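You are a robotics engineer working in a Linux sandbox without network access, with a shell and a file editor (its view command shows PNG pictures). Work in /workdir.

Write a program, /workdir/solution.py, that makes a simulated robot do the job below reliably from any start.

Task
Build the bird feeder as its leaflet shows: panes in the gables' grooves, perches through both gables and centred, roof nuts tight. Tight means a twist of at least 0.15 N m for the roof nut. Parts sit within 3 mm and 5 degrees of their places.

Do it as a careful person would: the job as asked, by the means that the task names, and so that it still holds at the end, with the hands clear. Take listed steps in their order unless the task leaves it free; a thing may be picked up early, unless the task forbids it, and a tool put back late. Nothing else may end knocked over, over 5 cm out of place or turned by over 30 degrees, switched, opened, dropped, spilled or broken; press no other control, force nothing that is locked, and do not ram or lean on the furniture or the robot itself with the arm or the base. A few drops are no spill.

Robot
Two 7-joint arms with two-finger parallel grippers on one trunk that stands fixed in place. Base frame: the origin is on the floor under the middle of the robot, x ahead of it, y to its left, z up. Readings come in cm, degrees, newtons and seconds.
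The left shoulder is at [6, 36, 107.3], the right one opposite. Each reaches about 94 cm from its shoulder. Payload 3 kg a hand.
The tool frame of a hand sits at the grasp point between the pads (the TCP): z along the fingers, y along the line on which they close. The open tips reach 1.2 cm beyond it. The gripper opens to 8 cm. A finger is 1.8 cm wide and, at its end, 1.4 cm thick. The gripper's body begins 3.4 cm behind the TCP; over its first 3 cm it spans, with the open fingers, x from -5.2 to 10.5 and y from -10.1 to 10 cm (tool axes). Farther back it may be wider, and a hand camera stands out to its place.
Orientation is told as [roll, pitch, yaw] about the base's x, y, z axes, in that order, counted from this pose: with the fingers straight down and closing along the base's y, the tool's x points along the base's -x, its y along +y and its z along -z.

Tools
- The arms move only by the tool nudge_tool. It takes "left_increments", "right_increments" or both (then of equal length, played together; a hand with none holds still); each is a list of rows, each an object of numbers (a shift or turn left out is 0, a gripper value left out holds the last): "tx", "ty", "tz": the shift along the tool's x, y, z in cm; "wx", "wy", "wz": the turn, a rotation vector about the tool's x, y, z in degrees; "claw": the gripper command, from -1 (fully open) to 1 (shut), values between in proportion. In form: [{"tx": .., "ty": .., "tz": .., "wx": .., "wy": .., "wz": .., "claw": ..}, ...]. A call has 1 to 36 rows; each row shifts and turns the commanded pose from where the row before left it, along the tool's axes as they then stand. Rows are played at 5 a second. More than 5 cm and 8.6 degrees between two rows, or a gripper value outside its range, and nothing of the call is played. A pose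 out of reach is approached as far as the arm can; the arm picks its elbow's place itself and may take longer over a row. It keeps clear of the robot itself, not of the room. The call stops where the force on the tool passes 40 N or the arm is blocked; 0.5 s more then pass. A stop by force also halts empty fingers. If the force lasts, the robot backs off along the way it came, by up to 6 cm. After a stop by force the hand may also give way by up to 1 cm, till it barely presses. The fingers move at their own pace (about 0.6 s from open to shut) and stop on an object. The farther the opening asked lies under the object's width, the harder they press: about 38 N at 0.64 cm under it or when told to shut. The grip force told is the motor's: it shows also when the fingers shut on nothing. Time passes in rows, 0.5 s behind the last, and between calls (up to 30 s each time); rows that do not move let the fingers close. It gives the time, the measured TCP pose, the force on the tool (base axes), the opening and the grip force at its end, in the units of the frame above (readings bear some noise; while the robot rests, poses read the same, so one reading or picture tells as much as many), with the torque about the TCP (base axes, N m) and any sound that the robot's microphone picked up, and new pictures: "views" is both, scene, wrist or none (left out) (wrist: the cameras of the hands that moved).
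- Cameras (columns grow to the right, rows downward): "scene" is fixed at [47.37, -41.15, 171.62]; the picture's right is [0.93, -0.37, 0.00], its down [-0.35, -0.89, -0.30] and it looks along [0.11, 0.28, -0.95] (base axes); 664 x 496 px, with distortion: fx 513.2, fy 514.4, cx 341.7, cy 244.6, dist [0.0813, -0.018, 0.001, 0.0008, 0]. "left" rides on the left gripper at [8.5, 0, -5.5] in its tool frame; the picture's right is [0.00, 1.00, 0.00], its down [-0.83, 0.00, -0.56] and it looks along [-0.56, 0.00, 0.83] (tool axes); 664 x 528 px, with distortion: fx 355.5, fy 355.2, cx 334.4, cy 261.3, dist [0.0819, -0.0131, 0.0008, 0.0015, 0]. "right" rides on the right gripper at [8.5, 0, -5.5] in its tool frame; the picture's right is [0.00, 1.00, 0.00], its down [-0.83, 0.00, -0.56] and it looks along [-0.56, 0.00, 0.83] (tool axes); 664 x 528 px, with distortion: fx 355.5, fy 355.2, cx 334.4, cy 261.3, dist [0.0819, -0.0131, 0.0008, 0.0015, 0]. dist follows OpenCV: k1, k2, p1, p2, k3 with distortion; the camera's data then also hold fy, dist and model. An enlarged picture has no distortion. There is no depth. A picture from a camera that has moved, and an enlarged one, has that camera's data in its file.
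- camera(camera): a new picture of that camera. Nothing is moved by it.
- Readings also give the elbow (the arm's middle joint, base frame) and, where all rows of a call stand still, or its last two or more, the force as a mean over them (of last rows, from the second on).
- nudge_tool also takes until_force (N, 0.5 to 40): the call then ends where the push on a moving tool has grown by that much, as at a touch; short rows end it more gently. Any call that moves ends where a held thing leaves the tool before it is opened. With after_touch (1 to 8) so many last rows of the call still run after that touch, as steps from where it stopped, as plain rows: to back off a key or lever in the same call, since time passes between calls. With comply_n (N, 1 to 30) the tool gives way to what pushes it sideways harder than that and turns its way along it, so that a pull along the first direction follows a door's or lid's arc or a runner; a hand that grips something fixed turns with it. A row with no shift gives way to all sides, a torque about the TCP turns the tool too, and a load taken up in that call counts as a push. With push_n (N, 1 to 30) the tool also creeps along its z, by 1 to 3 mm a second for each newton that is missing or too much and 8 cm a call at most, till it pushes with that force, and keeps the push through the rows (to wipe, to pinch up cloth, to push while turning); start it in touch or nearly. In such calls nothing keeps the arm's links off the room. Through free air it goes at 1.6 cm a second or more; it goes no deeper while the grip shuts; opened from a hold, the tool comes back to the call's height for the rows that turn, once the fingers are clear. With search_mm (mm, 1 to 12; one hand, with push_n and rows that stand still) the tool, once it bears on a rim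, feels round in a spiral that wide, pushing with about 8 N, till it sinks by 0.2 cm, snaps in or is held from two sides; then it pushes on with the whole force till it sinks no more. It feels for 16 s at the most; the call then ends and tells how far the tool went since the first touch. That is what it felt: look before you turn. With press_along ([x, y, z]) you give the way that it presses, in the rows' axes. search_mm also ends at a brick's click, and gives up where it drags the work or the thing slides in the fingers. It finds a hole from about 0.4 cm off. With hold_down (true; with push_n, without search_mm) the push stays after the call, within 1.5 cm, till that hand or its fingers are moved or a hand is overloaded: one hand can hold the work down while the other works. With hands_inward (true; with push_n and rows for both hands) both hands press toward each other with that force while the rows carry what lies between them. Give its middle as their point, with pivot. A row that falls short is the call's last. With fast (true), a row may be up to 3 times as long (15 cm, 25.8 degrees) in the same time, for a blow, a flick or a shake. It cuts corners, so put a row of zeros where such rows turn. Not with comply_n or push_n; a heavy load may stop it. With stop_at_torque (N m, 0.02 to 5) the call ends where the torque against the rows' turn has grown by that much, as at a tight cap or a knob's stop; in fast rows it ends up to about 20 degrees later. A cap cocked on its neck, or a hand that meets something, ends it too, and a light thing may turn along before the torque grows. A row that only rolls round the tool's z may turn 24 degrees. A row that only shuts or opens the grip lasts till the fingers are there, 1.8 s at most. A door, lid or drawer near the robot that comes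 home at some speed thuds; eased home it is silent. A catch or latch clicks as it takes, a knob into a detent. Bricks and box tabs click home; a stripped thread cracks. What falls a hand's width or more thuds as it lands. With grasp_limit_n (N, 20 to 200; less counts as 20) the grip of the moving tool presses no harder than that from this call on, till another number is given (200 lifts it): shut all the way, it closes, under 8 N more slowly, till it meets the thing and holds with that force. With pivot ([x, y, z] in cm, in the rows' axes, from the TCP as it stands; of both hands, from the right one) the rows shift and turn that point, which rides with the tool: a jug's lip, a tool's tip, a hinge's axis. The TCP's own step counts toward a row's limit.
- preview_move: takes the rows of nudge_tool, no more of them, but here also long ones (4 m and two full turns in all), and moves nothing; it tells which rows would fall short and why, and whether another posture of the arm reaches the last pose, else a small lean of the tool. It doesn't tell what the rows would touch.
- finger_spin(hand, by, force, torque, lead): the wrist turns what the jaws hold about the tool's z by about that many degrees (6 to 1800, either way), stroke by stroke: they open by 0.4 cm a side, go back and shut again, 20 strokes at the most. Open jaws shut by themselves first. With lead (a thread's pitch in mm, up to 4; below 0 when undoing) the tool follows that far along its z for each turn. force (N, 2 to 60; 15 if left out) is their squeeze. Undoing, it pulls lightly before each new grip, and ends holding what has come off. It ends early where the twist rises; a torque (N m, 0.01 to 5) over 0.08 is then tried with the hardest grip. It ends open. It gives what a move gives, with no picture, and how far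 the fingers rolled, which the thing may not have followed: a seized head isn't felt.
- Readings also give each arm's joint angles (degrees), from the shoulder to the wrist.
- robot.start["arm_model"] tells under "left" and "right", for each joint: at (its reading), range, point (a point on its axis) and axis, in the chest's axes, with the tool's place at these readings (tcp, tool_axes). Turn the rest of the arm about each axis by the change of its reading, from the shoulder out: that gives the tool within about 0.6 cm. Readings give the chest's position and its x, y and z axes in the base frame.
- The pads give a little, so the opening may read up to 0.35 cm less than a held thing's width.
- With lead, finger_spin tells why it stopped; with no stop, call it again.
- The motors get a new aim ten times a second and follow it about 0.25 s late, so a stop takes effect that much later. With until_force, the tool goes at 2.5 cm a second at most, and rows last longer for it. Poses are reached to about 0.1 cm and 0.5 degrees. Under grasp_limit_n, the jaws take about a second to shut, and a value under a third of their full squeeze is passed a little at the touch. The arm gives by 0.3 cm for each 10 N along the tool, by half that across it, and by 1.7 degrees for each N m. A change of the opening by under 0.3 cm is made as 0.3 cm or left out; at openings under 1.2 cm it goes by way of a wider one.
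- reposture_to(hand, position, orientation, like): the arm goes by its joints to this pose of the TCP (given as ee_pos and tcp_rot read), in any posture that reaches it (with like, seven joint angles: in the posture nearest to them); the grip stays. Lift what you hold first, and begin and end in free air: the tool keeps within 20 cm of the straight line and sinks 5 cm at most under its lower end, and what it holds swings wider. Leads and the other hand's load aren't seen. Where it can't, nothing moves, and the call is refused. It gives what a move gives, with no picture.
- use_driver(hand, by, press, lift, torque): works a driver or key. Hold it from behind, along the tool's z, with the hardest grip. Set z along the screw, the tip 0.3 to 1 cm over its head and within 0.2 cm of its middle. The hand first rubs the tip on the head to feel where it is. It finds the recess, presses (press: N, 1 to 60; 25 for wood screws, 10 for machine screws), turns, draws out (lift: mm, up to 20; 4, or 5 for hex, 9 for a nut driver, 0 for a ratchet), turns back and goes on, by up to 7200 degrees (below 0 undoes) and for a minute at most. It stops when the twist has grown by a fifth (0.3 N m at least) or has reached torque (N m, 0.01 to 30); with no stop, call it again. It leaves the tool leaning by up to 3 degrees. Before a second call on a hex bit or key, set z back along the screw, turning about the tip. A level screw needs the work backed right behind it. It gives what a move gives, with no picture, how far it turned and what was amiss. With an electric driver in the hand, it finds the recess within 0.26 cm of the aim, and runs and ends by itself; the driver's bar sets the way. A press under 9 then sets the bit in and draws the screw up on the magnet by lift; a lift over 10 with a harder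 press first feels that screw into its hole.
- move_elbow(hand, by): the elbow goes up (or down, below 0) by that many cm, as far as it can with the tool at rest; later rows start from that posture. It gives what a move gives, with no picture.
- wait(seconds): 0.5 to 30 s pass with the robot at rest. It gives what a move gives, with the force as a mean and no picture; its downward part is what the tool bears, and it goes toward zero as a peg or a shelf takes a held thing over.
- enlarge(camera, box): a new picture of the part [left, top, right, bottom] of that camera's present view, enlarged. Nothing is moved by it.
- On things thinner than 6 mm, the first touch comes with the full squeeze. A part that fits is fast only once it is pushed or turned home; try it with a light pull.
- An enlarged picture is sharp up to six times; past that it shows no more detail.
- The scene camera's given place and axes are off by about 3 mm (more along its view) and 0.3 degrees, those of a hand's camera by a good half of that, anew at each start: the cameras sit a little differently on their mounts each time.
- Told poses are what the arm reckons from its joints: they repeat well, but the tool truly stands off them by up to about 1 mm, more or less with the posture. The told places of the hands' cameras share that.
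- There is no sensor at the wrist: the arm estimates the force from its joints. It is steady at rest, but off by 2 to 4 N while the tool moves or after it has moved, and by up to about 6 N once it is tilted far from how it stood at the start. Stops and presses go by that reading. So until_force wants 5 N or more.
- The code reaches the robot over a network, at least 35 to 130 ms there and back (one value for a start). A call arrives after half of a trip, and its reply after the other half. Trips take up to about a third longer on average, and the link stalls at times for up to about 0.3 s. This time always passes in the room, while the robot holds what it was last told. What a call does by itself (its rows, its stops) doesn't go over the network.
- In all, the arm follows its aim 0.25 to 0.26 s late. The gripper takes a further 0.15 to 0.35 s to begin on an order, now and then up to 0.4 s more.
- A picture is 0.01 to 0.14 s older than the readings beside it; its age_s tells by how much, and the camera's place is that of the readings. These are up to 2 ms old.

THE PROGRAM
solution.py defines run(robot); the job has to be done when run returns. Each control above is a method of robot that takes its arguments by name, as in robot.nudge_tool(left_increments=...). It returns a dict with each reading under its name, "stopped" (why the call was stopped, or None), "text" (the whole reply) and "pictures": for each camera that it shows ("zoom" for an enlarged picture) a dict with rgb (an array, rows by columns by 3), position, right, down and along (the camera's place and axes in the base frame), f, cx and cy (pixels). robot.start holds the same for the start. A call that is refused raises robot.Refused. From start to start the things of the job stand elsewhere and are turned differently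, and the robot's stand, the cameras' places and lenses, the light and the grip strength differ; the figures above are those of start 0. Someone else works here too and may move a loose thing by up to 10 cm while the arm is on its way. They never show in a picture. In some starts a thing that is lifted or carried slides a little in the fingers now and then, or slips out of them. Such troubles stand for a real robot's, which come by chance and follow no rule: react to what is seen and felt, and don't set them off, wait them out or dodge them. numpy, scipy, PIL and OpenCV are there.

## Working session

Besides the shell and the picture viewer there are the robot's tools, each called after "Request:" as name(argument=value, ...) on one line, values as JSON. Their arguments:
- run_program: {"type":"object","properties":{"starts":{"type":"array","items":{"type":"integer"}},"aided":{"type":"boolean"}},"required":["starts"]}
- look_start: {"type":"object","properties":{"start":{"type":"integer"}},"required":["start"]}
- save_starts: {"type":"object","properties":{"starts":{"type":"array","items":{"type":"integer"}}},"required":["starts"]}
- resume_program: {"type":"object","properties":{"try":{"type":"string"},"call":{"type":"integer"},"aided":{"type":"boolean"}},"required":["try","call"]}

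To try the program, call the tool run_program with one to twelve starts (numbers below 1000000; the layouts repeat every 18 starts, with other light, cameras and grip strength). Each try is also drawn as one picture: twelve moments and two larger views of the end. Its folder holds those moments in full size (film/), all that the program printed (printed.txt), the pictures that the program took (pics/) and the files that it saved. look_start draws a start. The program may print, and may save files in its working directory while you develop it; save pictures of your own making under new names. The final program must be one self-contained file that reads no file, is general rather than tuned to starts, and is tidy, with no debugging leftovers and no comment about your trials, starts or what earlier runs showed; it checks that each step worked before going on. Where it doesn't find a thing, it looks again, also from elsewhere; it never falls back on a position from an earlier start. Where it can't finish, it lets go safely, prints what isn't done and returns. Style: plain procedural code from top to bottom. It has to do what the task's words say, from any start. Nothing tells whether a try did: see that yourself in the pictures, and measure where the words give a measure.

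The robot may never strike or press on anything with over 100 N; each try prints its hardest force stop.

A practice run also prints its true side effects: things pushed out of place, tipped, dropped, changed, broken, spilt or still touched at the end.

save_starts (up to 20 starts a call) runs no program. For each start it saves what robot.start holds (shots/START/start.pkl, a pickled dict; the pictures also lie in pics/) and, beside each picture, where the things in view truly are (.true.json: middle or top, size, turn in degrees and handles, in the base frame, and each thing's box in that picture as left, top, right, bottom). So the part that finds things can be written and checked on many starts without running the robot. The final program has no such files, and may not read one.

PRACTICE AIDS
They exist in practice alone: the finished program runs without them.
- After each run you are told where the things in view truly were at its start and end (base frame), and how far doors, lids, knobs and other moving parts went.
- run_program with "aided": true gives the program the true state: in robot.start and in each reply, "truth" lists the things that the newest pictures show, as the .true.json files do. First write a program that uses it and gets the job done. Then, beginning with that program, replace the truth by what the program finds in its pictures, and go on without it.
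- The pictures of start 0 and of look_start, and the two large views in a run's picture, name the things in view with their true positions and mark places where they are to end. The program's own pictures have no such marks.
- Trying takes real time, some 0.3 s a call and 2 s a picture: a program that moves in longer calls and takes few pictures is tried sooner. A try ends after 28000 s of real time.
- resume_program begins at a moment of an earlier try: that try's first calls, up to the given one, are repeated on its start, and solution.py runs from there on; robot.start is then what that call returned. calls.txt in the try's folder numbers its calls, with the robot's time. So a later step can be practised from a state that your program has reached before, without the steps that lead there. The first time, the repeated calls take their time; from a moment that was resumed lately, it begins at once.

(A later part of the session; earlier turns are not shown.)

```bash
cd /workdir && wc -l p/*.py && cat p/10_geometry.py && cat mk.py ed.py p/tail.py
```

```text
  273 p/10_geometry.py
  279 p/20_vision.py
  208 p/30_motion.py
  672 p/40_job.py
  102 p/tail.py
 1534 total
"""Builds the bird feeder of the leaflet.

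Things are found by fitting their edges to the pictures of the hand cameras. One hand carries a part to
just before its seat, the other hand's camera measures it against the feeder, and it is slid home under a
force limit and checked. Lengths are in cm, angles in degrees, poses are 4 x 4 matrices in the base frame.
"""
import contextlib

import cv2
import numpy as np
from scipy.spatial import ConvexHull
from scipy.spatial.transform import Rotation

TABLE = 74.0
HANDS = ('left', 'right')
OTHER = {'left': 'right', 'right': 'left'}
SIDE = {'left': 1, 'right': -1}
RANDOM = np.random.default_rng(0)

STATE = {}      # the robot, its newest readings and what is known of the table
MOUNT = {}      # hand: correction of its camera's pose
WORLD = {}      # thing: pose
HELD = {}       # hand: (thing, its pose in the tool frame)
SEATED = {}     # part: its pose in the frame of the feeder's floor
STORED = {}     # part that rides on a thing but is not seated: (that thing, its pose in that thing's frame)


class Trouble(Exception):
    """A step that did not work."""


# ---------------------------------------------------------------- geometry

def frame(at=(0, 0, 0), turn=(0, 0, 0)):
    """The pose with this position and rotation vector; both may be arrays of many."""
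    pose = np.tile(np.eye(4), np.broadcast_shapes(np.shape(at), np.shape(turn))[:-1] + (1, 1))
    pose[..., :3, :3] = Rotation.from_rotvec(np.radians(turn)).as_matrix()
    pose[..., :3, 3] = at
    return pose


def inv(pose):
    return np.linalg.inv(pose)


def carry(pose, points):
    return points @ np.swapaxes(pose[..., :3, :3], -1, -2) + pose[..., None, :3, 3]


def unit(vectors):
    return vectors / (np.linalg.norm(vectors, axis=-1, keepdims=True) + 1e-12)


def rotation_of(pose):
    return np.degrees(Rotation.from_matrix(pose[:3, :3]).as_rotvec())


def yaw_of(pose):
    return np.degrees(np.arctan2(pose[1, 0], pose[0, 0]))


def wrap(angle):
    return (angle + 180) % 360 - 180


def shifted(pose, by):
    return frame(by) @ pose


def raised(pose, by):
    return shifted(pose, (0, 0, by))


def apart(a, b):
    """Distance and angle between two poses."""
    return np.linalg.norm(a[:3, 3] - b[:3, 3]), np.linalg.norm(rotation_of(inv(a) @ b))


DOWN = frame(turn=(0, 180, 0))      # fingers straight down
HALF_TURN = frame(turn=(0, 0, 180))


# ---------------------------------------------------------------- shapes
# An edge sample is a row of: point, direction, and the signed radius by which a round thing's outline
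# stands off its axis. A solid is the list of corners of a convex piece.

def line(a, b, radius=0.0, end_radius=None):
    a, b = np.array(a, float), np.array(b, float)
    count = max(3, int(np.linalg.norm(b - a) / 0.35))
    part = (np.arange(count)[:, None] + 1) / (count + 1)
    radii = radius + part * (0 if end_radius is None else end_radius - radius)
    return np.hstack([a + (b - a) * part, np.tile(unit(b - a), (count, 1)), radii])


def outline(corners):
    return np.vstack([line(a, b) for a, b in zip(corners, corners[1:] + corners[:1])])


def oblong(x0, x1, y0, y1, z):
    return outline([(x0, y0, z), (x1, y0, z), (x1, y1, z), (x0, y1, z)])


def ring(centre, axis, radius, count=20):
    angle = np.linspace(0, 2 * np.pi, count, endpoint=False)[:, None]
    u, v = np.eye(3)[(axis + 1) % 3], np.eye(3)[(axis + 2) % 3]
    return np.hstack([centre + radius * (np.cos(angle) * u + np.sin(angle) * v),
                      np.cos(angle) * v - np.sin(angle) * u, 0 * angle])


def round_sides(a, b, radius, end_radius=None):
    end_radius = radius if end_radius is None else end_radius
    return np.vstack([line(a, b, radius, end_radius), line(a, b, -radius, -end_radius)])


def cylinder(a, b, radius):
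    axis = int(np.argmax(np.abs(np.subtract(b, a))))
    return np.vstack([ring(a, axis, radius, 10)[:, :3], ring(b, axis, radius, 10)[:, :3]])


def prism(profile, axis, half):
    """The corners of a profile that is drawn out along an axis, one face after the other."""
    return np.array([np.insert(np.array(p, float), axis, end) for end in (-half, half) for p in profile])


def block(x0, x1, y0, y1, z0, z1):
    return prism([(y0, z0), (y1, z0), (y1, z1), (y0, z1)], 0, (x1 - x0) / 2) + ((x0 + x1) / 2, 0, 0)


def prism_edges(corners):
    near, far = (list(face) for face in np.split(corners, 2))
    return np.vstack([outline(near), outline(far)] + [line(a, b) for a, b in zip(near, far)])


def mirrored(half):
    return half + [(-a, b) for a, b in half[::-1]]


def surface(corners, step=0.6):
    """Points all over a convex solid."""
    points = []
    for a, b, c in corners[ConvexHull(corners).simplices]:
        count = int(max(np.linalg.norm(b - a), np.linalg.norm(c - a), np.linalg.norm(c - b)) / step * 2) + 1
        i, j = np.triu_indices(count + 1)
        points.append(a + np.outer(i, b - a) / count + np.outer(count - j, c - a) / count)
    points = np.vstack(points)
    return np.vstack([corners, points[np.unique(np.round(points / step), axis=0, return_index=True)[1]]])


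def faces(corners):
    """The planes that bound a convex solid."""
    return np.unique(np.round(ConvexHull(corners).equations, 5), axis=0)


def shape(edges, solids, opaque=True):
    return {'edges': np.vstack(edges), 'corners': np.vstack(solids),
            'faces': [faces(s) for s in solids] if opaque else [],
            'cloud': np.vstack([surface(s) for s in solids])}


def floor_shape():
    solids = [block(-8.5, 8.5, -5.7, 5.7, 0, 2)]
    edges = [prism_edges(solids[0])]
    for s in (-1, 1):
        edges += [oblong(6.15 * s, 7.45 * s, -4.05, 4.05, 2), oblong(-5.55, 5.55, 4.25 * s, 4.95 * s, 2),
                  round_sides((ROD_X * s, 0, 2), (ROD_X * s, 0, ROD_TOP - 0.1), 0.3),
                  ring((ROD_X * s, 0, ROD_TOP), 2, 0.2, 10)]
        solids.append(cylinder((ROD_X * s, 0, 2), (ROD_X * s, 0, ROD_TOP - 0.1), 0.29))
    return shape(edges, solids)


def ramp_shape():
    solid = prism(mirrored([(1.7, 0), (1.7, 1), (0.6, 2)]), 0, 6)
    return shape([prism_edges(solid)] + [ring((x, 0, 2), 2, 0.38) for x in (-ROD_X, ROD_X)], [solid])


def fence_shape():
    solid = block(-5.5, 5.5, -0.3, 0.3, 0.08, 3.2)
    return shape([prism_edges(solid)], [solid])


def gable_shape():
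    ear = [(5.2, 1.1), (7, 1.5), (7.5, 2.1), (7.5, 3.7), (7, 4.3), (5.2, 4.7)]
    edges = [prism_edges(prism(mirrored([(4, 0.08), (4, 1.1)] + ear + [(5.2, 9.55), (0.8, 11.9)]), 1, 0.6))]
    solids = [prism(mirrored([(5.2, 1.1), (5.2, 9.55), (0.8, 11.9)]), 1, 0.6), block(-4, 4, -0.6, 0.6, 0.08, 1.1)]
    for s in (-1, 1):
        solids.append(prism([(s * x, z) for x, z in ear], 1, 0.6))
        edges += [ring((6.4 * s, y, 2.9), 1, 0.53) for y in (-0.6, 0.6)]
        edges += [line((x * s, 0.6, 3.5), (x * s, 0.6, 10)) for x in (2.4, 2.8)]
    return shape(edges, solids)


def pane_shape():
    solid = prism(mirrored([(6.4, 0), (6.6, 0.28), (6.6, 7)]), 1, 0.15)
    stripes = [line((-5.8, y, z), (5.8, y, z))[::2] for y in (-0.16, 0.16) for z in (5.9, 6.23)]
    return shape([prism_edges(solid)] + stripes, [solid], opaque=False)


def perch_shape():
    edges = [round_sides((-9, 0, 0), (9, 0, 0), 0.45)]
    solid = [cylinder((-9, 0, 0), (9, 0, 0), 0.44), cylinder((-9.5, 0, 0), (9.5, 0, 0), 0.29)]
    for s in (-1, 1):
        edges += [round_sides((9 * s, 0, 0), (9.5 * s, 0, 0), 0.45, 0.3), ring((9.5 * s, 0, 0), 0, 0.3)]
    return shape(edges, [np.vstack(solid)])


def roof_shape():
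    half = [(0.9, 3.17), (7.06, 0), (7.38, 0.48), (0.9, 3.96), (0.9, 5.2)]
    solids = [block(-9.5, 9.5, -0.9, 0.9, 3.17, 5.2)]
    solids += [prism([(s * y, z) for y, z in half[:4]], 0, 9.5) for s in (-1, 1)]
    holes = [ring((x, 0, 5.2), 2, 0.38) for x in (-ROD_X, ROD_X)]
    return shape([prism_edges(prism(mirrored(half), 0, 9.5))] + holes, solids)


def bar_shape():
    solids = [block(-5.5, 5.5, -0.8, 0.8, 0, 0.8), cylinder((-1.1, 0, 3.7), (1.1, 0, 3.7), 0.3)]
    edges = [prism_edges(solids[0])]
    for s in (-1, 1):
        edges += [ring((ROD_X * s, 0, 0.8), 2, 0.39), round_sides((1.1 * s, 0, 0.9), (1.1 * s, 0, 2.8), 0.3)]
        solids.append(cylinder((1.1 * s, 0, 0.8), (1.1 * s, 0, 3.7), 0.29))
    return shape(edges, solids)


def nut_shape():
    edges = [ring((0, 0, 1.9), 2, 1.05, 48), ring((0, 0, 1.9), 2, 0.335), ring((0, 0, 0.6), 2, 1.1, 24),
             ring((0, 0, 0), 2, 0.73), round_sides((0, 0, 0.6), (0, 0, 1.8), 1.1),
             round_sides((0, 0, 0), (0, 0, 0.6), 0.73)]
    return shape(edges, [cylinder((0, 0, 0.6), (0, 0, 1.9), 1.08), cylinder((0, 0, 0), (0, 0, 0.6), 0.72)])


def rack_shape():
    solids = [block(-13.95, 13.95, -6, 6, 0, 0.6)]
    for name, x in RACK_SLOTS.items():
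        half, top = {'fence': (0.35, 1.5), 'pane': (0.2, 3), 'gable': (0.65, 1.5)}[name.split()[0]]
        solids += [block(x + s * half, x + s * (half + 0.5), -3.1, 3.1, 0.6, top) for s in (-1, 1)]
    return shape([prism_edges(solids[0])], solids)


def rest_shape():
    solids = [block(x - 0.6, x + 0.6, y0, y1, 0, 1.7) for x in (-6, 6)
              for y0, y1 in ((-3.4, -2.6), (-1.6, 1.6), (2.6, 3.4))] + [block(-5.4, 5.4, -0.6, 0.6, 0, 0.5)]
    return shape([prism_edges(s) for s in solids], solids)


ROD_X, ROD_TOP = 4.4, 16.57
RACK_SLOTS = {'fence 1': -12.42, 'fence 2': -8.22, 'pane 1': -3.71, 'pane 2': 0.92, 'gable 1': 6.36, 'gable 2': 12.3}
SHAPES = {'floor': floor_shape(), 'ramp': ramp_shape(), 'fence': fence_shape(), 'gable': gable_shape(),
          'pane': pane_shape(), 'perch': perch_shape(), 'roof': roof_shape(), 'bar': bar_shape(),
          'nut': nut_shape(), 'rack': rack_shape(), 'rest': rest_shape()}


def kind_of(name):
    return name.split()[0]


def shape_of(name):
    return SHAPES[kind_of(name)]


def hand_boxes(opening):
    """The hand as boxes (x0, x1, y0, y1, z0, z1) in the tool frame: fingers, body, wrist, then the camera."""
    y = opening / 2
    return np.array([(-0.9, 0.9, y, y + 1.45, -0.9, 1.2), (-0.9, 0.9, -y - 1.45, -y, -0.9, 1.2),
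                     (-1.1, 1.1, y + 0.5, y + 2.7, -3.4, -0.9), (-1.1, 1.1, -y - 2.7, -y - 0.5, -3.4, -0.9),
                     (-1.8, 1.8, -9.75, 9.75, -3.9, -3.4), (-1.9, 1.9, -10.3, 10.3, -5.5, -3.9),
                     (-2.3, 2.3, -10.3, 10.3, -7.5, -5.5), (-3.2, 3.2, -10.3, 10.3, -15, -7.5),
                     (-4.5, 4.5, -3.2, 3.2, -24, -10.3), (-5.2, -2.9, -1.6, 1.6, -8.2, -4.6),
                     (3, 7.6, -0.5, 0.5, -9.5, -6.6), (7.5, 10.7, -1.2, 1.2, -8.4, -5)])


CAMERA_AT = np.array([8.5, 0, -5.5])
CAMERA_TILT = 34.2
HAND_POINTS = np.vstack([surface(block(*box), 1.4) for box in np.vstack([hand_boxes(1)[:2], hand_boxes(8)])])

import sys,glob,pickle
core=''.join(open(f).read() for f in sorted(glob.glob('/workdir/p/[0-9]*.py')))
open('/workdir/core.py','w').write(core)
out=core
if 'final' not in sys.argv:
    out+=open('/workdir/p/tail.py').read()
    for a in sys.argv[1:]:
        if a.endswith('.pkl'):
            d=pickle.load(open(a,'rb'));st=pickle.load(open('/workdir/shots/0/start.pkl','rb'))
            for p in st['pictures'].values(): p['rgb']=p['rgb'][...,:0]
            d['start']={k:st[k] for k in ('pictures','chest position')};out+=f'_RESUME = {pickle.dumps(d)!r}\n';print('resume at call',d['call'],d['step'])
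        elif a.endswith('.py'): out+=open(a).read()
open('/workdir/solution.py','w').write(out)
compile(out,'s','exec');print(len(core.split('\n')),'lines')
G,V,M,J,T=('p/10_geometry.py','p/20_vision.py','p/30_motion.py','p/40_job.py','p/tail.py')
def sub(path, old, new, count=1):
    s=open(path).read(); assert s.count(old)>=1, old; open(path,'w').write(s.replace(old,new,count))
def between(path, a, b, new):
    s=open(path).read(); i=s.index(a); j=s.index(b,i) if b else len(s); open(path,'w').write(s[:i]+new+s[j:])


# ======== development only ========
import sys as _sys, pickle as _pk, time as _time, traceback as _tb
np.set_printoptions(precision=2, suppress=True, linewidth=220)
_N = {'fit': 0, 'call': 0}
_BRIEF = []
import builtins as _bi
def print(*a, **k):
    line = ' '.join(map(str, a))
    if any(w in line for w in ('!', 'FIND', 'EXC', 'trying', 'giving', 'tight', 'cpu', 'not done', 'Not done')) and len(line) < 600: _bi.print(line[:200])
    with open('log.txt', 'a') as f: f.write(line + '\n')
def _t(): return f"[{STATE['reading']['t']:.0f}s c{_N['call']}]"
def _p(T): return f"{T[:3,3]} {rotation_of(T)}"
def _wrap(name, after=None, before=None):
    f = globals()[name]
    def g(*a, **k):
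        c = before(*a, **k) if before else None
        r = f(*a, **k)
        if after: after(r, c, *a, **k)
        return r
    globals()[name] = g
def _overlay(pic, names, poses, sways):
    im = np.zeros((528, 664, 3), np.uint8); h, w = pic['rgb'].shape[:2]; im[:h, :w] = pic['rgb'][:528, :664, ::-1]
    v = dict(pic, pose=pic['pose'] @ sways[pic['station']])
    for n in names:
        m = match_edges(v, n, poses, .08)
        if m:
            for u, ok in zip(project(v, m['edges'], inv(v['pose']) @ poses[n])[0], m['hit']):
                cv2.circle(im, (int(round(u[0])), int(round(u[1]))), 1, (0, 255, 0) if ok else (0, 0, 255), -1)
    return im
def _fit_after(r, c, pictures, bodies, start=None, reaches=None):
    poses, found, sways = r; st = WORLD if start is None else start
    if start is not None and 'hue' in pictures[0] and _N.get('quiet', 1): return
    _N['fit'] += 1
    print(_t(), f"  fit{_N['fit']}", ' | '.join(f"{b[0][0]} q{found[b[0][0]]:.2f} d{_p(inv(b[1]) @ poses[b[0][0]] @ inv(st[b[0][0]]) @ b[1])}" for b in bodies),
          'sway', *[f"{np.linalg.norm(s[:3,3]):.2f}/{np.linalg.norm(rotation_of(s)):.2f}" for s in sways.values()])
    cv2.imwrite(f"fit{_N['fit']:03d}.jpg", np.hstack([_overlay(p, [n for b in bodies for n in b[0]], poses, sways) for p in pictures]))
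    _pk.dump(([{k: v for k, v in p.items() if k not in ('smooth', 'hue', 'light')} for p in pictures], bodies, dict(st)), open(f"fit{_N['fit']:03d}.pkl", 'wb'))
def _call_after(r, c, control, **k):
    _N['call'] += 1
    if 'truth' in r: _N['truth'] = r['truth']
    heard = [l for l in r['text'].split('\n') if 'heard' in l or 'short' in l or 'slip' in l]
    if k.get('stop_at_torque') and not heard:
        h = 'left' if 'left_increments' in k else 'right'
        _N['spin'] = _N.get('spin', '') + (('T' if r['stopped'] else '.') if k['stop_at_torque'] < 0.3 else ('S' if r['stopped'] else '-'))
    elif (r.get('stopped') and not k.get('until_force')) or heard: print(_t(), '  !', str(r.get('stopped'))[:62], [h[-90:] for h in heard] or '', *[(reading(h, 'ee_pos'), reading(h, 'finger_gap'), HELD.get(h, '-')[0]) for h in HANDS if f'{h}_increments' in k])
def _mark(label):
    def b(*a, **k):
        print(_t(), label, *[x for x in a if isinstance(x, str)])
    return b
def _dump(tag):
    _pk.dump(dict(STATE={k: v for k, v in STATE.items() if k not in ('robot', 'reading', 'errand')}, MOUNT=MOUNT, WORLD=WORLD, SEATED=SEATED, HELD=HELD, STORED=STORED, call=_N['call'], step=tag), open(f"state_{tag.replace(' ','')}.pkl", 'wb'))
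_wrap('raise_elbow', lambda r, c, h: abs(c[2]) > 30 and print(_t(), '  elbow', h, np.round(c), np.round(reading(h, 'joint angles'))), lambda h: reading(h, 'joint angles'))
_wrap('choose_site', None, lambda: _dump('site'))
def _checkpoint(step, *a):
    a = a or (step.__name__,)
    print(_t(), '==', *a)
    _pk.dump(dict(STATE={k: v for k, v in STATE.items() if k not in ('robot', 'reading', 'errand')}, MOUNT=MOUNT, WORLD=WORLD, SEATED=SEATED, HELD=HELD, STORED=STORED, call=_N['call'], step=a[0]), open(f"state_{a[0].replace(' ','')}.pkl", 'wb'))
_wrap('fit', _fit_after); _wrap('call', _call_after)
def _find_after(r, c, g, pics):
    n = next(iter(g))
    if 1:
        print(_t(), 'FIND' if c is not None or not r or _N['call'] > 12 else 'first', n, None if c is None else c[:2, 3], '->', (WORLD[n][:2, 3], round(yaw_of(WORLD[n]))) if r else None)
        if c is not None or not r or _N['call'] > 12 or n == 'bar': _pk.dump(([{k: v for k, v in p.items() if k not in ('smooth', 'hue', 'light')} for p in pics], g, dict(WORLD), c, {k: v for k, v in STATE.items() if k not in ('robot', 'reading', 'errand')}), open(f"find{_N['call']}_{n.replace(' ', '')}.pkl", 'wb'))
_wrap('find', _find_after, lambda g, p: WORLD.get(next(iter(g))))
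def _still_after(r, c, g, *a):
    if 'top' in STATE: _N.setdefault('shares', {}).setdefault(kind_of(next(iter(g))), []).append(round(float(r[0]), 2))
_wrap('try_pose', _still_after)
_wrap('likely_poses', lambda r, c, g, p: print(_t(), '  cand', next(iter(g)), [(round(float(k), 2), q[:2, 3]) for k, q in r]))
_travel = travel
def travel(hand, goal, *a, **k):
    try: _travel(hand, goal, *a, **k)
    finally:
        d = apart(tool(hand), goal)
        if d[0] > .6 or d[1] > 2.5: print(_t(), '  ! off goal', hand, goal[:3, 3], *map(np.round, lean_and_yaw(goal)), 'by', np.array(d), 'joints', np.round(reading(hand, 'joint angles')), 'pred', np.round(posture(hand, goal))); print(STATE['reading']['text'][:500].replace('\n', ' ').ljust(600))
_wrap('choose_site', lambda r, c: print(_t(), 'site', _p(r)))
_wrap('calibrate', lambda r, c, h: print(_t(), 'mount', h, _p(MOUNT[h])))
_wrap('take', lambda r, c, n, ch: print(_t(), '  took', n, 'gap', reading(ch['hand'], 'finger_gap'), reading(ch['hand'], 'grasp_force')),
      lambda n, ch: print(_t(), 'take', n, ch['hand'], f"cost {ch['cost']:.1f}", 'grip', ch['grip'][:3, 3], 'lean/yaw', *[np.round(x) for x in lean_and_yaw(WORLD[n] @ ch['take'])], 'stretch/q7', np.round(posture(ch['hand'], WORLD[n] @ ch['take']), 1)[[0, 2]]))
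_wrap('put_down', lambda r, c, h, p: print(_t(), '  put', _p(p)))
_wrap('slide_home', lambda r, c, h, s: print(_t(), f'  slid: left {r:.2f}', 'F', reading(h, 'force'), 'off', (inv(WORLD['floor'] @ s) @ WORLD[HELD[h][0]])[:3, 3], 'q', np.round(reading(h, 'joint angles')), f"pred {posture(h, tool(h))[2]:.0f}"))
_wrap('off_seat', lambda r, c, n: print(_t(), '  seat', n, _p(r)))
_wrap('do', None, _checkpoint)
_wrap('tighten', lambda r, c, n: print(_t(), '  tight', _N.pop('spin')))
_run = run
def run(robot):
    t0 = _time.process_time()
    try:
        _run(robot) if not _RESUME else _resume(robot)
    except Exception:
        print('EXC', [f'{f.name}:{f.lineno}' for f in _tb.extract_tb(_sys.exc_info()[2]) if f.name != 'g'], repr(_sys.exc_info()[1]))
    print('shares', _N.get('shares'))
    print('cpu', round(_time.process_time() - t0), 'end', _t())
def _resume(robot):
    d = _pk.loads(_RESUME)
    STATE.update(d['STATE'], robot=robot, reading=dict(d['start'], **robot.start)); _N['call'] = d['call']
    robot.start.setdefault('pictures', {}).update(d['start']['pictures'])
    for k in ('MOUNT', 'WORLD', 'SEATED', 'HELD', 'STORED'): globals()[k].update(d[k])
    try: print('Not done', assemble(STEPS[STEPS.index(d['step']):]))
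    finally: withdraw()
_RESUME = None
```

```bash
cd /workdir && cat p/20_vision.py
```

```text
# ---------------------------------------------------------------- fitting shapes to pictures
# A body is a rigid group whose pose is sought: (names, pivot, spread). The spread tells how far it may be
# off, as shifts along and turns about the pivot's axes.

def pixels(picture, local):
    """Where points that are given in the camera's frame lie in its picture."""
    return local[..., :2] / np.maximum(local[..., 2:], 0.5) * picture['f'] + (picture['cx'], picture['cy'])


def project(picture, edges, to_camera):
    """Pixel, unit normal and place in the camera's frame of each edge sample."""
    local = carry(to_camera, edges[:, :3])
    along = edges[:, 3:6] @ np.swapaxes(to_camera[..., :3, :3], -1, -2)
    across = unit(np.cross(along, local))
    local = local + across * edges[:, 6:]
    return pixels(picture, local), unit(across[..., :2]), local


def inside(picture, spots, border=3):
    height, width = picture['rgb'].shape[:2]
    return np.all((spots > border) & (spots < (width - 1 - border, height - 1 - border)), axis=-1)


def lookup(image, spots):
    rows = np.clip(np.rint(spots[..., 1]), 0, image.shape[0] - 1).astype(int)
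    return image[rows, np.clip(np.rint(spots[..., 0]), 0, image.shape[1] - 1).astype(int)]


def behind(points, eye, pose, solids, margin):
    """Which points the convex solids, grown by the margin, hide from the eye."""
    back = inv(pose)
    points, eye = carry(back, points), carry(back, eye[None])
    hidden = np.zeros(len(points), bool)
    for planes in solids:
        height = points @ planes[:, :3].T + planes[:, 3] - margin
        rise = (eye - points) @ planes[:, :3].T + 1e-9
        cross = -height / rise
        hidden |= np.where(rise < 0, cross, 0).max(axis=1).clip(0) < np.where(rise > 0, cross, 1).min(axis=1).clip(0, 1)
    return hidden


def in_sight(picture, points, poses, name=None):
    """Which points are in the picture and hidden neither by a thing nor by a hand."""
    eye = picture['pose'][:3, 3]
    local = carry(inv(picture['pose']), points)
    seen = inside(picture, pixels(picture, local)) & (local[:, 2] > 2)
    blinds = [(pose, shape_of(other)['faces'], -0.02 if other == name else 0.02) for other, pose in poses.items()]
    for blind in blinds + picture['blinds']:
        seen[seen] = ~behind(points[seen], eye, *blind)
    return seen


def visible_edges(picture, name, poses):
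    edges = shape_of(name)['edges']
    local = project(picture, edges, inv(picture['pose']) @ poses[name])[2]
    steep = np.abs(np.sum(unit(local) * (edges[:, 3:6] @ (inv(picture['pose']) @ poses[name])[:3, :3].T), axis=1))
    return edges[in_sight(picture, carry(picture['pose'], local), poses, name) & (steep < 0.97)]


def moved_edges(edges, pose):
    return np.hstack([carry(pose, edges[:, :3]), edges[:, 3:6] @ pose[:3, :3].T, edges[:, 6:]])


def edge_field(picture, blur):
    """The direction of the picture's edges as a doubled angle, weak and strong ones alike."""
    gx, gy = (cv2.Sobel(picture['smooth'], cv2.CV_32F, *order, scale=1 / 8) for order in ((1, 0), (0, 1)))
    field = np.dstack([(gx * gx - gy * gy).sum(axis=2), (2 * gx * gy).sum(axis=2)])
    return cv2.GaussianBlur(field / (np.linalg.norm(field, axis=2, keepdims=True) + 25), (0, 0), max(blur, 0.7))


def agreement(picture, edges, poses, blur):
    """How well the edges lie on the picture's for each of many poses; blur is in cm."""
    edges = edges[::len(edges) // 220 + 1]
    spots, normal, local = project(picture, edges, inv(picture['pose']) @ poses)
    field = lookup(edge_field(picture, blur * picture['f'] / max(np.median(local[0, :, 2]), 5)), spots)
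    nx, ny = normal[..., 0], normal[..., 1]
    return np.mean((field[..., 0] * (nx * nx - ny * ny) + field[..., 1] * 2 * nx * ny) * inside(picture, spots), axis=-1)


def rough_offset(pictures, body, poses):
    """The body's most likely offset, from random trials in a shrinking range."""
    names, pivot, spread = body
    views = [(p, np.vstack([moved_edges(visible_edges(p, n, poses), inv(pivot) @ poses[n]) for n in names]))
             for p in pictures]
    views = [(p, edges) for p, edges in views if len(edges) > 10]
    best = np.zeros((1, 6))
    for width, count in ((1, 900), (0.4, 450), (0.15, 300)) if views else ():
        trials = best[RANDOM.integers(len(best), size=count)] + RANDOM.normal(size=(count, 6)) * spread * width
        trials[:len(best)] = best
        moves = pivot @ frame(trials[:, :3], trials[:, 3:])
        score = sum(agreement(p, edges, moves, 0.03 + 0.2 * width * max(spread[:3])) * len(edges) ** 0.5
                    for p, edges in views)
        best = trials[np.argsort(-score * (1 - 0.005 * np.sum((trials / spread) ** 2, axis=1)))[:5]]
    return best[0]


def nearest_edges(picture, spots, normal, reach):
    """For each spot the offset along its normal to the best edge within reach (pixels), and its strength."""
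    steps = np.arange(-reach - 2, reach + 2.01, 0.5)
    profile = 0
    for aside in (-2, 0, 2):
        at = (spots + aside * normal[:, ::-1] * (1, -1))[:, None] + normal[:, None] * steps[:, None]
        profile = profile + cv2.remap(picture['smooth'], at.astype(np.float32), None, cv2.INTER_CUBIC,
                                      borderMode=cv2.BORDER_REPLICATE) / 3
    slope = np.linalg.norm(profile[:, 2:] - profile[:, :-2], axis=2)
    before, here, after, steps = slope[:, :-2], slope[:, 1:-1], slope[:, 2:], steps[2:-2]
    merit = np.where((here >= before) & (here > after), np.sqrt(here) * np.exp(-1.5 * (steps / reach) ** 2), 0)
    pick = np.arange(len(spots)), merit.argmax(axis=1)
    bend = np.minimum(before[pick] - 2 * here[pick] + after[pick], -1e-6)
    offset = steps[pick[1]] + np.clip(0.25 * (before[pick] - after[pick]) / bend, -0.5, 0.5)
    return offset, np.where(merit[pick] > 0, here[pick], 0)


def match_edges(picture, name, poses, reach):
    """A thing's visible edge samples with the picture's edge that each belongs to and its weight."""
    edges = visible_edges(picture, name, poses)
    if len(edges) < 3:
        return None
    spots, normal, local = project(picture, edges, inv(picture['pose']) @ poses[name])
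    scale = picture['f'] / np.median(local[:, 2])
    offset, strength = nearest_edges(picture, spots, normal, max(reach * scale, 2))
    return {'edges': edges, 'spots': spots + normal * offset[:, None], 'normal': normal,
            'weight': np.clip((strength - 2) / 6, 0, 1), 'hit': (np.abs(offset) < max(0.04 * scale, 0.9)) & (strength > 3.5)}


def fit(pictures, bodies, start=None, reaches=(0.25, 0.18, 0.12, 0.08, 0.08)):
    """Fits the bodies to the pictures; the camera of each station may be off by its picture's sway.

    Gives the poses of all things, the share of each thing's edges that was found, and the cameras' offsets.
    """
    start = dict(WORLD if start is None else start)
    bodies = [(names, pivot, np.array(spread, float)) for names, pivot, spread in bodies]
    sways = {p['station']: p['sway'] for p in pictures}
    slots = {station: len(bodies) + i for i, station in enumerate(sways)}
    spread = np.concatenate([body[2] for body in bodies] + [np.repeat(sway, 3) * (1, 1, 2, 1, 1, 1) for sway in sways.values()])
    offsets = np.zeros((len(spread) // 6, 6))
    offsets[:len(bodies)] = [rough_offset(pictures, body, start) for body in bodies]

    def placed():
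        moves, poses = frame(offsets[:, :3], offsets[:, 3:]), dict(start)
        for move, (names, pivot, _) in zip(moves, bodies):
            poses.update({name: pivot @ move @ inv(pivot) @ start[name] for name in names})
        return poses, [dict(p, pose=p['pose'] @ moves[slots[p['station']]]) for p in pictures], moves

    for reach in reaches:
        poses, views, moves = placed()
        matches = [(v, b, name, match_edges(view, name, poses, reach))
                   for v, view in enumerate(views) for b, body in enumerate(bodies) for name in body[0]]
        matches = [match for match in matches if match[3]]
        for _ in range(3):
            poses, views, moves = placed()
            stiffness, pull = np.diag(spread ** -2), -offsets.ravel() / spread ** 2
            for v, b, name, match in matches:
                to_camera = inv(views[v]['pose'])
                spots, _, local = project(views[v], match['edges'], to_camera @ poses[name])
                miss = np.sum((match['spots'] - spots) * match['normal'], axis=1) * local[:, 2] / views[v]['f']
                way = np.column_stack([match['normal'], -np.sum(match['normal'] * local[:, :2], axis=1) / local[:, 2]])
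                axes = to_camera @ bodies[b][1] @ moves[b]
                change = np.zeros((len(miss),) + offsets.shape)
                change[:, b] = np.hstack([way @ axes[:3, :3], np.radians(np.cross(local - axes[:3, 3], way) @ axes[:3, :3])])
                change[:, slots[views[v]['station']]] = -np.hstack([way, np.radians(np.cross(local, way))])
                change = change.reshape(len(miss), -1)
                weight = match['weight'] / (1 + (miss / (reach / 4)) ** 2) / 0.05 ** 2
                stiffness += change.T @ (change * weight[:, None])
                pull += change.T @ (miss * weight)
            offsets += np.linalg.solve(stiffness, pull).reshape(-1, 6)
    poses, views, moves = placed()
    found = {}
    for name in (name for body in bodies for name in body[0]):
        hits = np.concatenate([[]] + [match['hit'] for _, _, other, match in matches if other == name])
        found[name] = hits.sum() / max(len(hits), 30)
    return poses, found, {station: moves[slot] for station, slot in slots.items()}


# ---------------------------------------------------------------- finding things on the table

CELL = 0.5
GRID = np.stack(np.meshgrid(np.arange(38, 104, CELL), np.arange(-72, 36, CELL), [TABLE], indexing='ij'), -1)[:, :, 0]

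# Hue against the table's, as the logarithms of red and of blue over green.
HUES = {'floor': (0.34, -0.53), 'ramp': (0.37, -0.6), 'gable': (0.37, -0.57), 'perch': (0.42, -0.5),
        'roof': (0.8, -0.35), 'bar': (0.14, -0.21), 'nut': (0.28, -0.85), 'fence': (-0.2, -0.07),
        'pane': (0, -0.2), 'rack': (0.15, -0.32), 'rest': (0.18, -0.32)}


def with_colours(picture):
    """The picture with the hue and the brightness of each pixel against those of the table."""
    level = np.log(picture['smooth'] + 8)
    colour = np.dstack([level[..., [0, 2]] - level[..., [1]], level.mean(axis=2)])
    spots = pixels(picture, carry(inv(picture['pose']), GRID.reshape(-1, 3)))
    samples = lookup(colour, spots[inside(picture, spots)])
    blueness = samples[:, 1] - samples[:, 0]
    colour -= np.median(samples[blueness > np.percentile(blueness, 95) - 0.1], axis=0)
    return dict(picture, hue=colour[..., :2], light=colour[..., 2])


def map_table(pictures):
    """Notes the outline of the table top."""
    bare = np.zeros(GRID.shape[:2], np.uint8)
    for picture in pictures:
        spots = pixels(picture, carry(inv(picture['pose']), GRID))
        bare |= inside(picture, spots) & (np.linalg.norm(lookup(picture['hue'], spots), axis=-1) < 0.1)
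    count, labels, stats, _ = cv2.connectedComponentsWithStats(cv2.morphologyEx(bare, cv2.MORPH_OPEN, np.ones((3, 3))))
    if count < 2 or stats[1:, 4].max() < 1500:
        raise Trouble('the table is not seen')
    top = np.zeros_like(bare)
    cv2.fillConvexPoly(top, cv2.convexHull(cv2.findNonZero(np.uint8(labels == 1 + stats[1:, 4].argmax()))), 1)
    STATE['top'] = top > 0
    STATE['rim'] = cv2.distanceTransform(top, cv2.DIST_L2, 5) * CELL


def map_clutter(pictures):
    """Notes what stands on the table and has no part in the job, and the leaflets that lean behind it."""
    bare, covered = np.zeros((2,) + GRID.shape[:2], bool)
    for picture in pictures:
        seen = in_sight(picture, GRID.reshape(-1, 3), WORLD).reshape(bare.shape)
        plain = np.linalg.norm(lookup(picture['hue'], pixels(picture, carry(inv(picture['pose']), GRID))), axis=-1) < 0.13
        bare |= seen & plain
        covered |= seen & ~plain
    clutter = cv2.morphologyEx(np.uint8(covered & ~bare & (STATE['rim'] > 1)), cv2.MORPH_OPEN, np.ones((6, 6))) > 0
    clutter = [GRID[::2, ::2][clutter[::2, ::2]] + (0, 0, z) for z in (0.5, 3, 5.5, 8.3)]
    back_edge = GRID[np.nonzero(STATE['top'])[0].max(), ::3]
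    STATE['clutter'] = np.vstack(clutter + [back_edge + (0.5 + 0.45 * z, 0, z) for z in np.arange(0, 30, 1.5)])


def colour_map(picture, name):
    """How well each pixel's hue suits the thing; what belongs to known things counts less."""
    suits = np.exp(-np.sum((np.maximum(picture['hue'], -0.9) - HUES[kind_of(name)]) ** 2, axis=-1) / 0.16 ** 2)
    if name == 'bar':       # grey like the leaflet's paper, but dark
        suits *= picture['light'] < 0.2
    for corners in picture['fingers']:
        cv2.fillConvexPoly(suits, cv2.convexHull(np.rint(pixels(picture, corners)).astype(np.int32)), 0)
    taken = np.zeros(suits.shape, np.uint8)
    for other, pose in WORLD.items():
        corners = shape_of(other)['corners'][:8 if other == 'floor' else None]
        spots = pixels(picture, carry(inv(picture['pose']) @ pose, corners))
        cv2.fillConvexPoly(taken, cv2.convexHull(np.rint(spots).astype(np.int32)), 1)
    return np.pad(np.where(taken, 0.25 * suits, suits)[1:-1, 1:-1], 1).astype(np.float32)


def likely_poses(group, pictures):
    """The best few poses for a group, each with the share of it that has the right hue there.

    The group maps names to poses in a frame that lies on the table top.
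    """
    above = {'pose': raised(DOWN, 200), 'f': 1, 'cx': 9, 'cy': 9, 'rgb': np.zeros((19, 19)), 'blinds': []}
    edges = np.vstack([moved_edges(visible_edges(above, name, group), pose) for name, pose in group.items()])
    marks = {}
    for name, pose in group.items():
        cloud = carry(pose, shape_of(name)['cloud'])
        cloud = cloud[in_sight(above, cloud, group, name) & (cloud[:, 2] < (8 if len(group) == 1 else 16))]
        if len(cloud) > 5:
            middle = pose[:3, 3] if kind_of(name) == 'perch' else cloud.mean(axis=0)
            marks[name] = (0.85 * cloud + 0.15 * middle)[RANDOM.permutation(len(cloud))[:max(36 // len(group), 6)]]
    every = np.vstack(list(marks.values()))
    stride = 1 if np.ptp(every[:, :2], axis=0).min() < 6 else 2
    cells = GRID[::stride, ::stride][STATE['rim'][::stride, ::stride] > 0.9]
    turns = frame(turn=np.outer(np.arange(0, 360, np.clip(25 * stride / np.abs(every[:, :2]).max(), 4, 30)), (0, 0, 1)))
    found = []
    for picture in pictures:
        to_camera, suits = inv(picture['pose']), {name: colour_map(picture, name) for name in marks}
        wide = cv2.dilate(np.max(list(suits.values()), axis=0), np.ones((int(picture['f'] / 25) | 1,) * 2))
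        near = cells[lookup(wide, pixels(picture, carry(to_camera, cells + (0, 0, every[:, 2].mean())))) > 0.3]
        if not len(near):
            continue
        centres = carry(to_camera, near)[:, None]
        colour = np.array([sum(lookup(suits[name], pixels(picture, centres + carry(turn, some) @ to_camera[:3, :3].T)).sum(axis=1)
                               for name, some in marks.items()) for turn in turns]) / len(every)
        best = np.unravel_index(np.argsort(-colour, axis=None)[:4000], colour.shape)
        poses = frame(near[best[1]]) @ turns[best[0]]
        found += zip(agreement(picture, edges, poses, 0.2 * stride) * (0.2 + colour[best]), colour[best], poses)
    found.sort(key=lambda entry: -entry[0])
    chosen = []
    for score, colour, pose in found[:2000]:
        if len(chosen) < 4 and score > 0.5 * found[0][0] and all(apart(pose, other)[0] > 1.2 for _, other in chosen):
            chosen.append((colour, pose))
    return chosen
```

```bash
cd /workdir && cat p/30_motion.py
```

```text
# ---------------------------------------------------------------- moving

def reading(hand, what):
    return STATE['reading'][f'{hand}_{what}']


def tool(hand):
    pose = frame(reading(hand, 'ee_pos'))
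    pose[:3, :3] = Rotation.from_euler('xyz', reading(hand, 'tcp_rot'), degrees=True).as_matrix()
    return pose @ DOWN


def call(control, **arguments):
    reply = getattr(STATE['robot'], control)(**arguments)
    STATE['reading'].update(reply)
    for hand, (name, grip) in HELD.items():
        WORLD[name] = tool(hand) @ grip
    return reply


def shoulder(hand):
    return np.array([6, 36 * SIDE[hand], 0]) + STATE['reading']['chest position']


def posture(hand, poses):
    """With the elbow up: the wrist's distance from the shoulder, its bearing, and the last joint's angle."""
    fingers = poses[..., :3, 2]
    flange = poses[..., :3, 3] - 21.04 * fingers - shoulder(hand)
    forearm = unit(flange)
    for _ in range(4):
        out = unit(forearm - fingers * np.sum(forearm * fingers, axis=-1, keepdims=True))
        wrist = flange - 8.8 * out
        stretch = np.linalg.norm(wrist, axis=-1)
        bend = np.arccos(np.clip((stretch ** 2 + 39.28 ** 2 - 32.66 ** 2) / (2 * 39.28 * stretch), -1, 1))
        slope = np.arcsin(wrist[..., 2] / stretch) - bend - np.radians(12.1)
        forearm = unit(wrist * (1, 1, 0)) * np.cos(slope)[..., None] + np.multiply.outer(np.sin(slope), (0, 0, 1))
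    twist = np.degrees(np.arctan2(-np.sum(out * poses[..., :3, 1], axis=-1), -np.sum(out * poses[..., :3, 0], axis=-1)))
    return stretch, np.degrees(np.arctan2(wrist[..., 1], wrist[..., 0])), wrap(SIDE[hand] * twist + 45) - 45


def strain(hand, poses):
    """Zero where the arm reaches a pose with ease, growing toward its limits, infinite beyond them."""
    stretch, _, twist = posture(hand, poses)
    twist = np.abs(twist + 45)
    cost = np.maximum(stretch - 68.5, 0) ** 2 + np.maximum(twist - 145, 0) / 4
    return np.where((stretch < 71.3) & (stretch > 24) & (twist < 161), cost, np.inf)


def within_reach(hand, pose):
    """The pose, drawn in toward the shoulder as far as the arm needs it."""
    excess = max(posture(hand, pose)[0] - 71.3, 0)
    return shifted(pose, 1.1 * excess * unit((shoulder(hand) - pose[:3, 3]) * (1, 1, 0)))


def lean_and_yaw(pose):
    axis = np.cross((0, 0, -1), pose[:3, 2])
    lean = unit(axis) * np.degrees(np.arctan2(np.linalg.norm(axis), -pose[2, 2]))
    return lean, yaw_of(frame(turn=-lean) @ pose @ DOWN)


def way(hand, start, goal, step=4.5):
    """Poses on a straight line that set off and arrive gently; the wrist turns the way it has room for."""
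    (lean, yaw), (goal_lean, goal_yaw) = lean_and_yaw(start), lean_and_yaw(goal)
    turn = wrap(goal_yaw - yaw)
    if abs(turn) > 15:
        _, bearing, twist = posture(hand, np.array([start, goal]))
        expected = SIDE[hand] * (twist[1] - reading(hand, 'joint angles')[6]) + bearing[1] - bearing[0]
        turn = expected + wrap(turn - expected)
    angle = np.hypot(turn, np.linalg.norm(goal_lean - lean))
    count = int(1.3 * max(apart(start, goal)[0] / step, angle / 8)) + 2
    speed = np.minimum(np.minimum(np.arange(count), np.arange(count)[::-1]) + 0.5, count / 4.5)
    part = (np.cumsum(speed) / speed.sum())[:, None]
    return list(frame(start[:3, 3] + part * (goal[:3, 3] - start[:3, 3]), lean + part * (goal_lean - lean))
                @ frame(turn=(yaw + part * turn) * (0, 0, 1)) @ DOWN)


def play(hand, poses, opening=None, **options):
    """Takes the hand through the poses; tells whether it was stopped on the way."""
    rows = []
    for before, after in zip([tool(hand)] + poses, poses):
        step = inv(before) @ after
        values = map(float, np.concatenate([step[:3, 3], rotation_of(step)]))
        rows.append(dict(zip(('tx', 'ty', 'tz', 'wx', 'wy', 'wz'), values)))
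    if opening is not None and hand not in HELD:
        rows[0]['claw'] = 1 - opening / 4
    return any(call('nudge_tool', **{f'{hand}_increments': rows[first:first + 36]}, **options)['stopped']
               for first in range(0, len(rows), 36))


def glide(hand, goal, step=2.0, **options):
    return play(hand, way(hand, tool(hand), goal, step) + [goal], **options)


def set_opening(hand, opening):
    call('nudge_tool', **{f'{hand}_increments': [{'claw': 1 - opening / 4}]})


def settle(hand, goal, back=(0, 0, 0.4), tolerance=0.045):
    """Brings the hand exactly to a pose close by; a step back and in again overcomes the joints' friction."""
    for _ in range(3):
        distance, angle = apart(tool(hand), goal)
        if distance < tolerance and angle < 0.25:
            return
        aside = shifted(goal, back) @ frame(turn=(0, 0, 1.5 * (angle >= 0.25)))
        play(hand, way(hand, tool(hand), aside, 1) + [goal] * 3)


def obstacles(leave_out=(), poses=None):
    poses = WORLD if poses is None else poses
    return np.vstack([STATE['clutter']] + [carry(pose, shape_of(name)['cloud'])
                                           for name, pose in poses.items() if name not in leave_out])


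def clearance(pose, opening, points, approach=(0, 0, 12)):
    """The least room between the hand and the points while it comes in to a pose from the given offset."""
    points = points[np.linalg.norm(points[:, :2] - pose[:2, 3] - np.divide(approach[:2], 2), axis=1)
                    < 14 + np.linalg.norm(approach[:2]) / 2]
    room = 3.0
    for part in (0, 0.1, 0.3, 0.5, 0.75, 1):
        local = carry(inv(shifted(pose, np.multiply(approach, part))), points)
        local = local[np.all((local > (-8, -13, -26)) & (local < (14, 13, 4)), axis=1)]
        for box in hand_boxes(opening):
            room = np.maximum(box[::2] - local, local - box[1::2]).max(axis=1).min(initial=room)
    return room


def height_needed(hand, poses):
    """The height of the TCP from which the hand and its load pass over everything along the poses."""
    name, grip = HELD.get(hand, (None, None))
    points = obstacles(feeder() if name == 'floor' else [name])
    heights = np.full(GRID.shape[:2], TABLE, np.float32)
    cells = np.clip(np.rint((points[:, :2] - GRID[0, 0, :2]) / CELL).astype(int), 0, np.array(heights.shape) - 1)
    np.maximum.at(heights, tuple(cells.T), points[:, 2])
    heights = cv2.dilate(heights, cv2.getStructuringElement(cv2.MORPH_ELLIPSE, (7, 7)))
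    body = HAND_POINTS if name is None else np.vstack([HAND_POINTS, carry(grip, shape_of(name)['cloud'])])
    body = carry(np.array(poses), body)
    below = lookup(heights, ((body[..., :2] - GRID[0, 0, :2]) / CELL)[..., ::-1])
    return np.max(below - body[..., 2] + np.array(poses)[:, 2:3, 3]) + 1.5


def travel(hand, goal, opening=None, exactly=True):
    """Up, over everything and down to the goal."""
    start, step = tool(hand), 3.0 if hand in HELD else 4.5
    height = height_needed(hand, [start] + way(hand, start, goal, 2))
    corners = [start] + [within_reach(hand, raised(pose, max(height - pose[2, 3], 0))) for pose in (start, goal)] + [goal]
    poses = []
    for a, b in zip(corners, corners[1:]):
        if max(apart(a, b)) > 0.01:
            poses += way(hand, a, b, step)
    poses = [within_reach(hand, pose) for pose in poses] + [goal] * 2
    if play(hand, poses, opening):
        raise Trouble(f'the {hand} hand was stopped on its way')
    distance, angle = apart(tool(hand), goal)
    if exactly and (distance > 0.6 or angle > 2.5):
        raise Trouble(f'the {hand} hand did not get to its goal')


def raise_elbow(hand):
    """Brings an elbow that has wandered back over its arm; the hand has to be high in free air."""
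    if abs(reading(hand, 'joint angles')[2]) > 30:
        with contextlib.suppress(STATE['robot'].Refused):
            call('reposture_to', hand=hand, position=reading(hand, 'ee_pos'), orientation=reading(hand, 'tcp_rot'),
                 like=[0, 10, 0, 100, 0, 65, 0])


def park(hand):
    home = frame((44, 36 if hand == 'left' else -56, 106), (0, 0, -30 * SIDE[hand])) @ DOWN
    if apart(tool(hand), home)[0] > 3:
        travel(hand, home, opening=8, exactly=False)


# ---------------------------------------------------------------- looking

def camera_pose(hand):
    at_mount = frame(CAMERA_AT, (0, -CAMERA_TILT, 0)) @ frame(turn=(0, 0, 90))
    return tool(hand) @ at_mount


def snapshot(hand, points=None, sway=(0.1, 0.12)):
    """A picture of the hand's camera without distortion, enlarged to what shows the points."""
    lens = STATE['robot'].start['pictures'][hand]
    size = np.array(lens['rgb'].shape[1::-1])
    corner, span = np.zeros(2), size
    if points is not None:
        spots = np.clip(pixels(lens, carry(inv(camera_pose(hand)), points)), 0, size)
        span = size * np.clip(np.max((np.ptp(spots, axis=0) * 1.08 + 24) / size), 1 / 4, 1)
        corner = np.clip((spots.min(axis=0) + spots.max(axis=0) - span) / 2, 0, size - span)
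    picture = dict(call('enlarge', camera=hand, box=[int(v) for v in (*corner, *(corner + span))])['pictures']['zoom'])
    pose = camera_pose(hand)
    pose[:3, :3] = Rotation.from_matrix(np.column_stack([picture['right'], picture['down'], picture['along']])).as_matrix()
    pose = pose @ MOUNT.get(hand, np.eye(4))
    boxes = {h: [block(*box) for box in hand_boxes(reading(h, 'finger_gap'))[:5 if h == hand else None]] for h in HANDS}
    return dict(picture, pose=pose, station=(hand, STATE['reading']['t']), sway=sway if hand in MOUNT else (0.15, 0.2),
                smooth=cv2.GaussianBlur(picture['rgb'].astype(np.float32), (0, 0), 0.9),
                blinds=[(tool(h), [faces(box) for box in boxes[h]], 0.06) for h in HANDS],
                fingers=[carry(inv(pose) @ tool(hand), box) for box in boxes[hand][:4]])


def corners_of(names):
    return np.vstack([carry(WORLD[name], shape_of(name)['corners']) for name in names])


def viewpoint(target, bearing, elevation, distance):
    """The tool's pose from which its camera, at that bearing and elevation from the target, looks at it."""
    pose = frame(target, (0, 0, bearing + 180)) @ frame(turn=(0, elevation - 90, 0)) @ frame((0, 0, distance))
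    return pose @ frame(turn=(0, CAMERA_TILT, 0)) @ DOWN @ frame(-CAMERA_AT)
```

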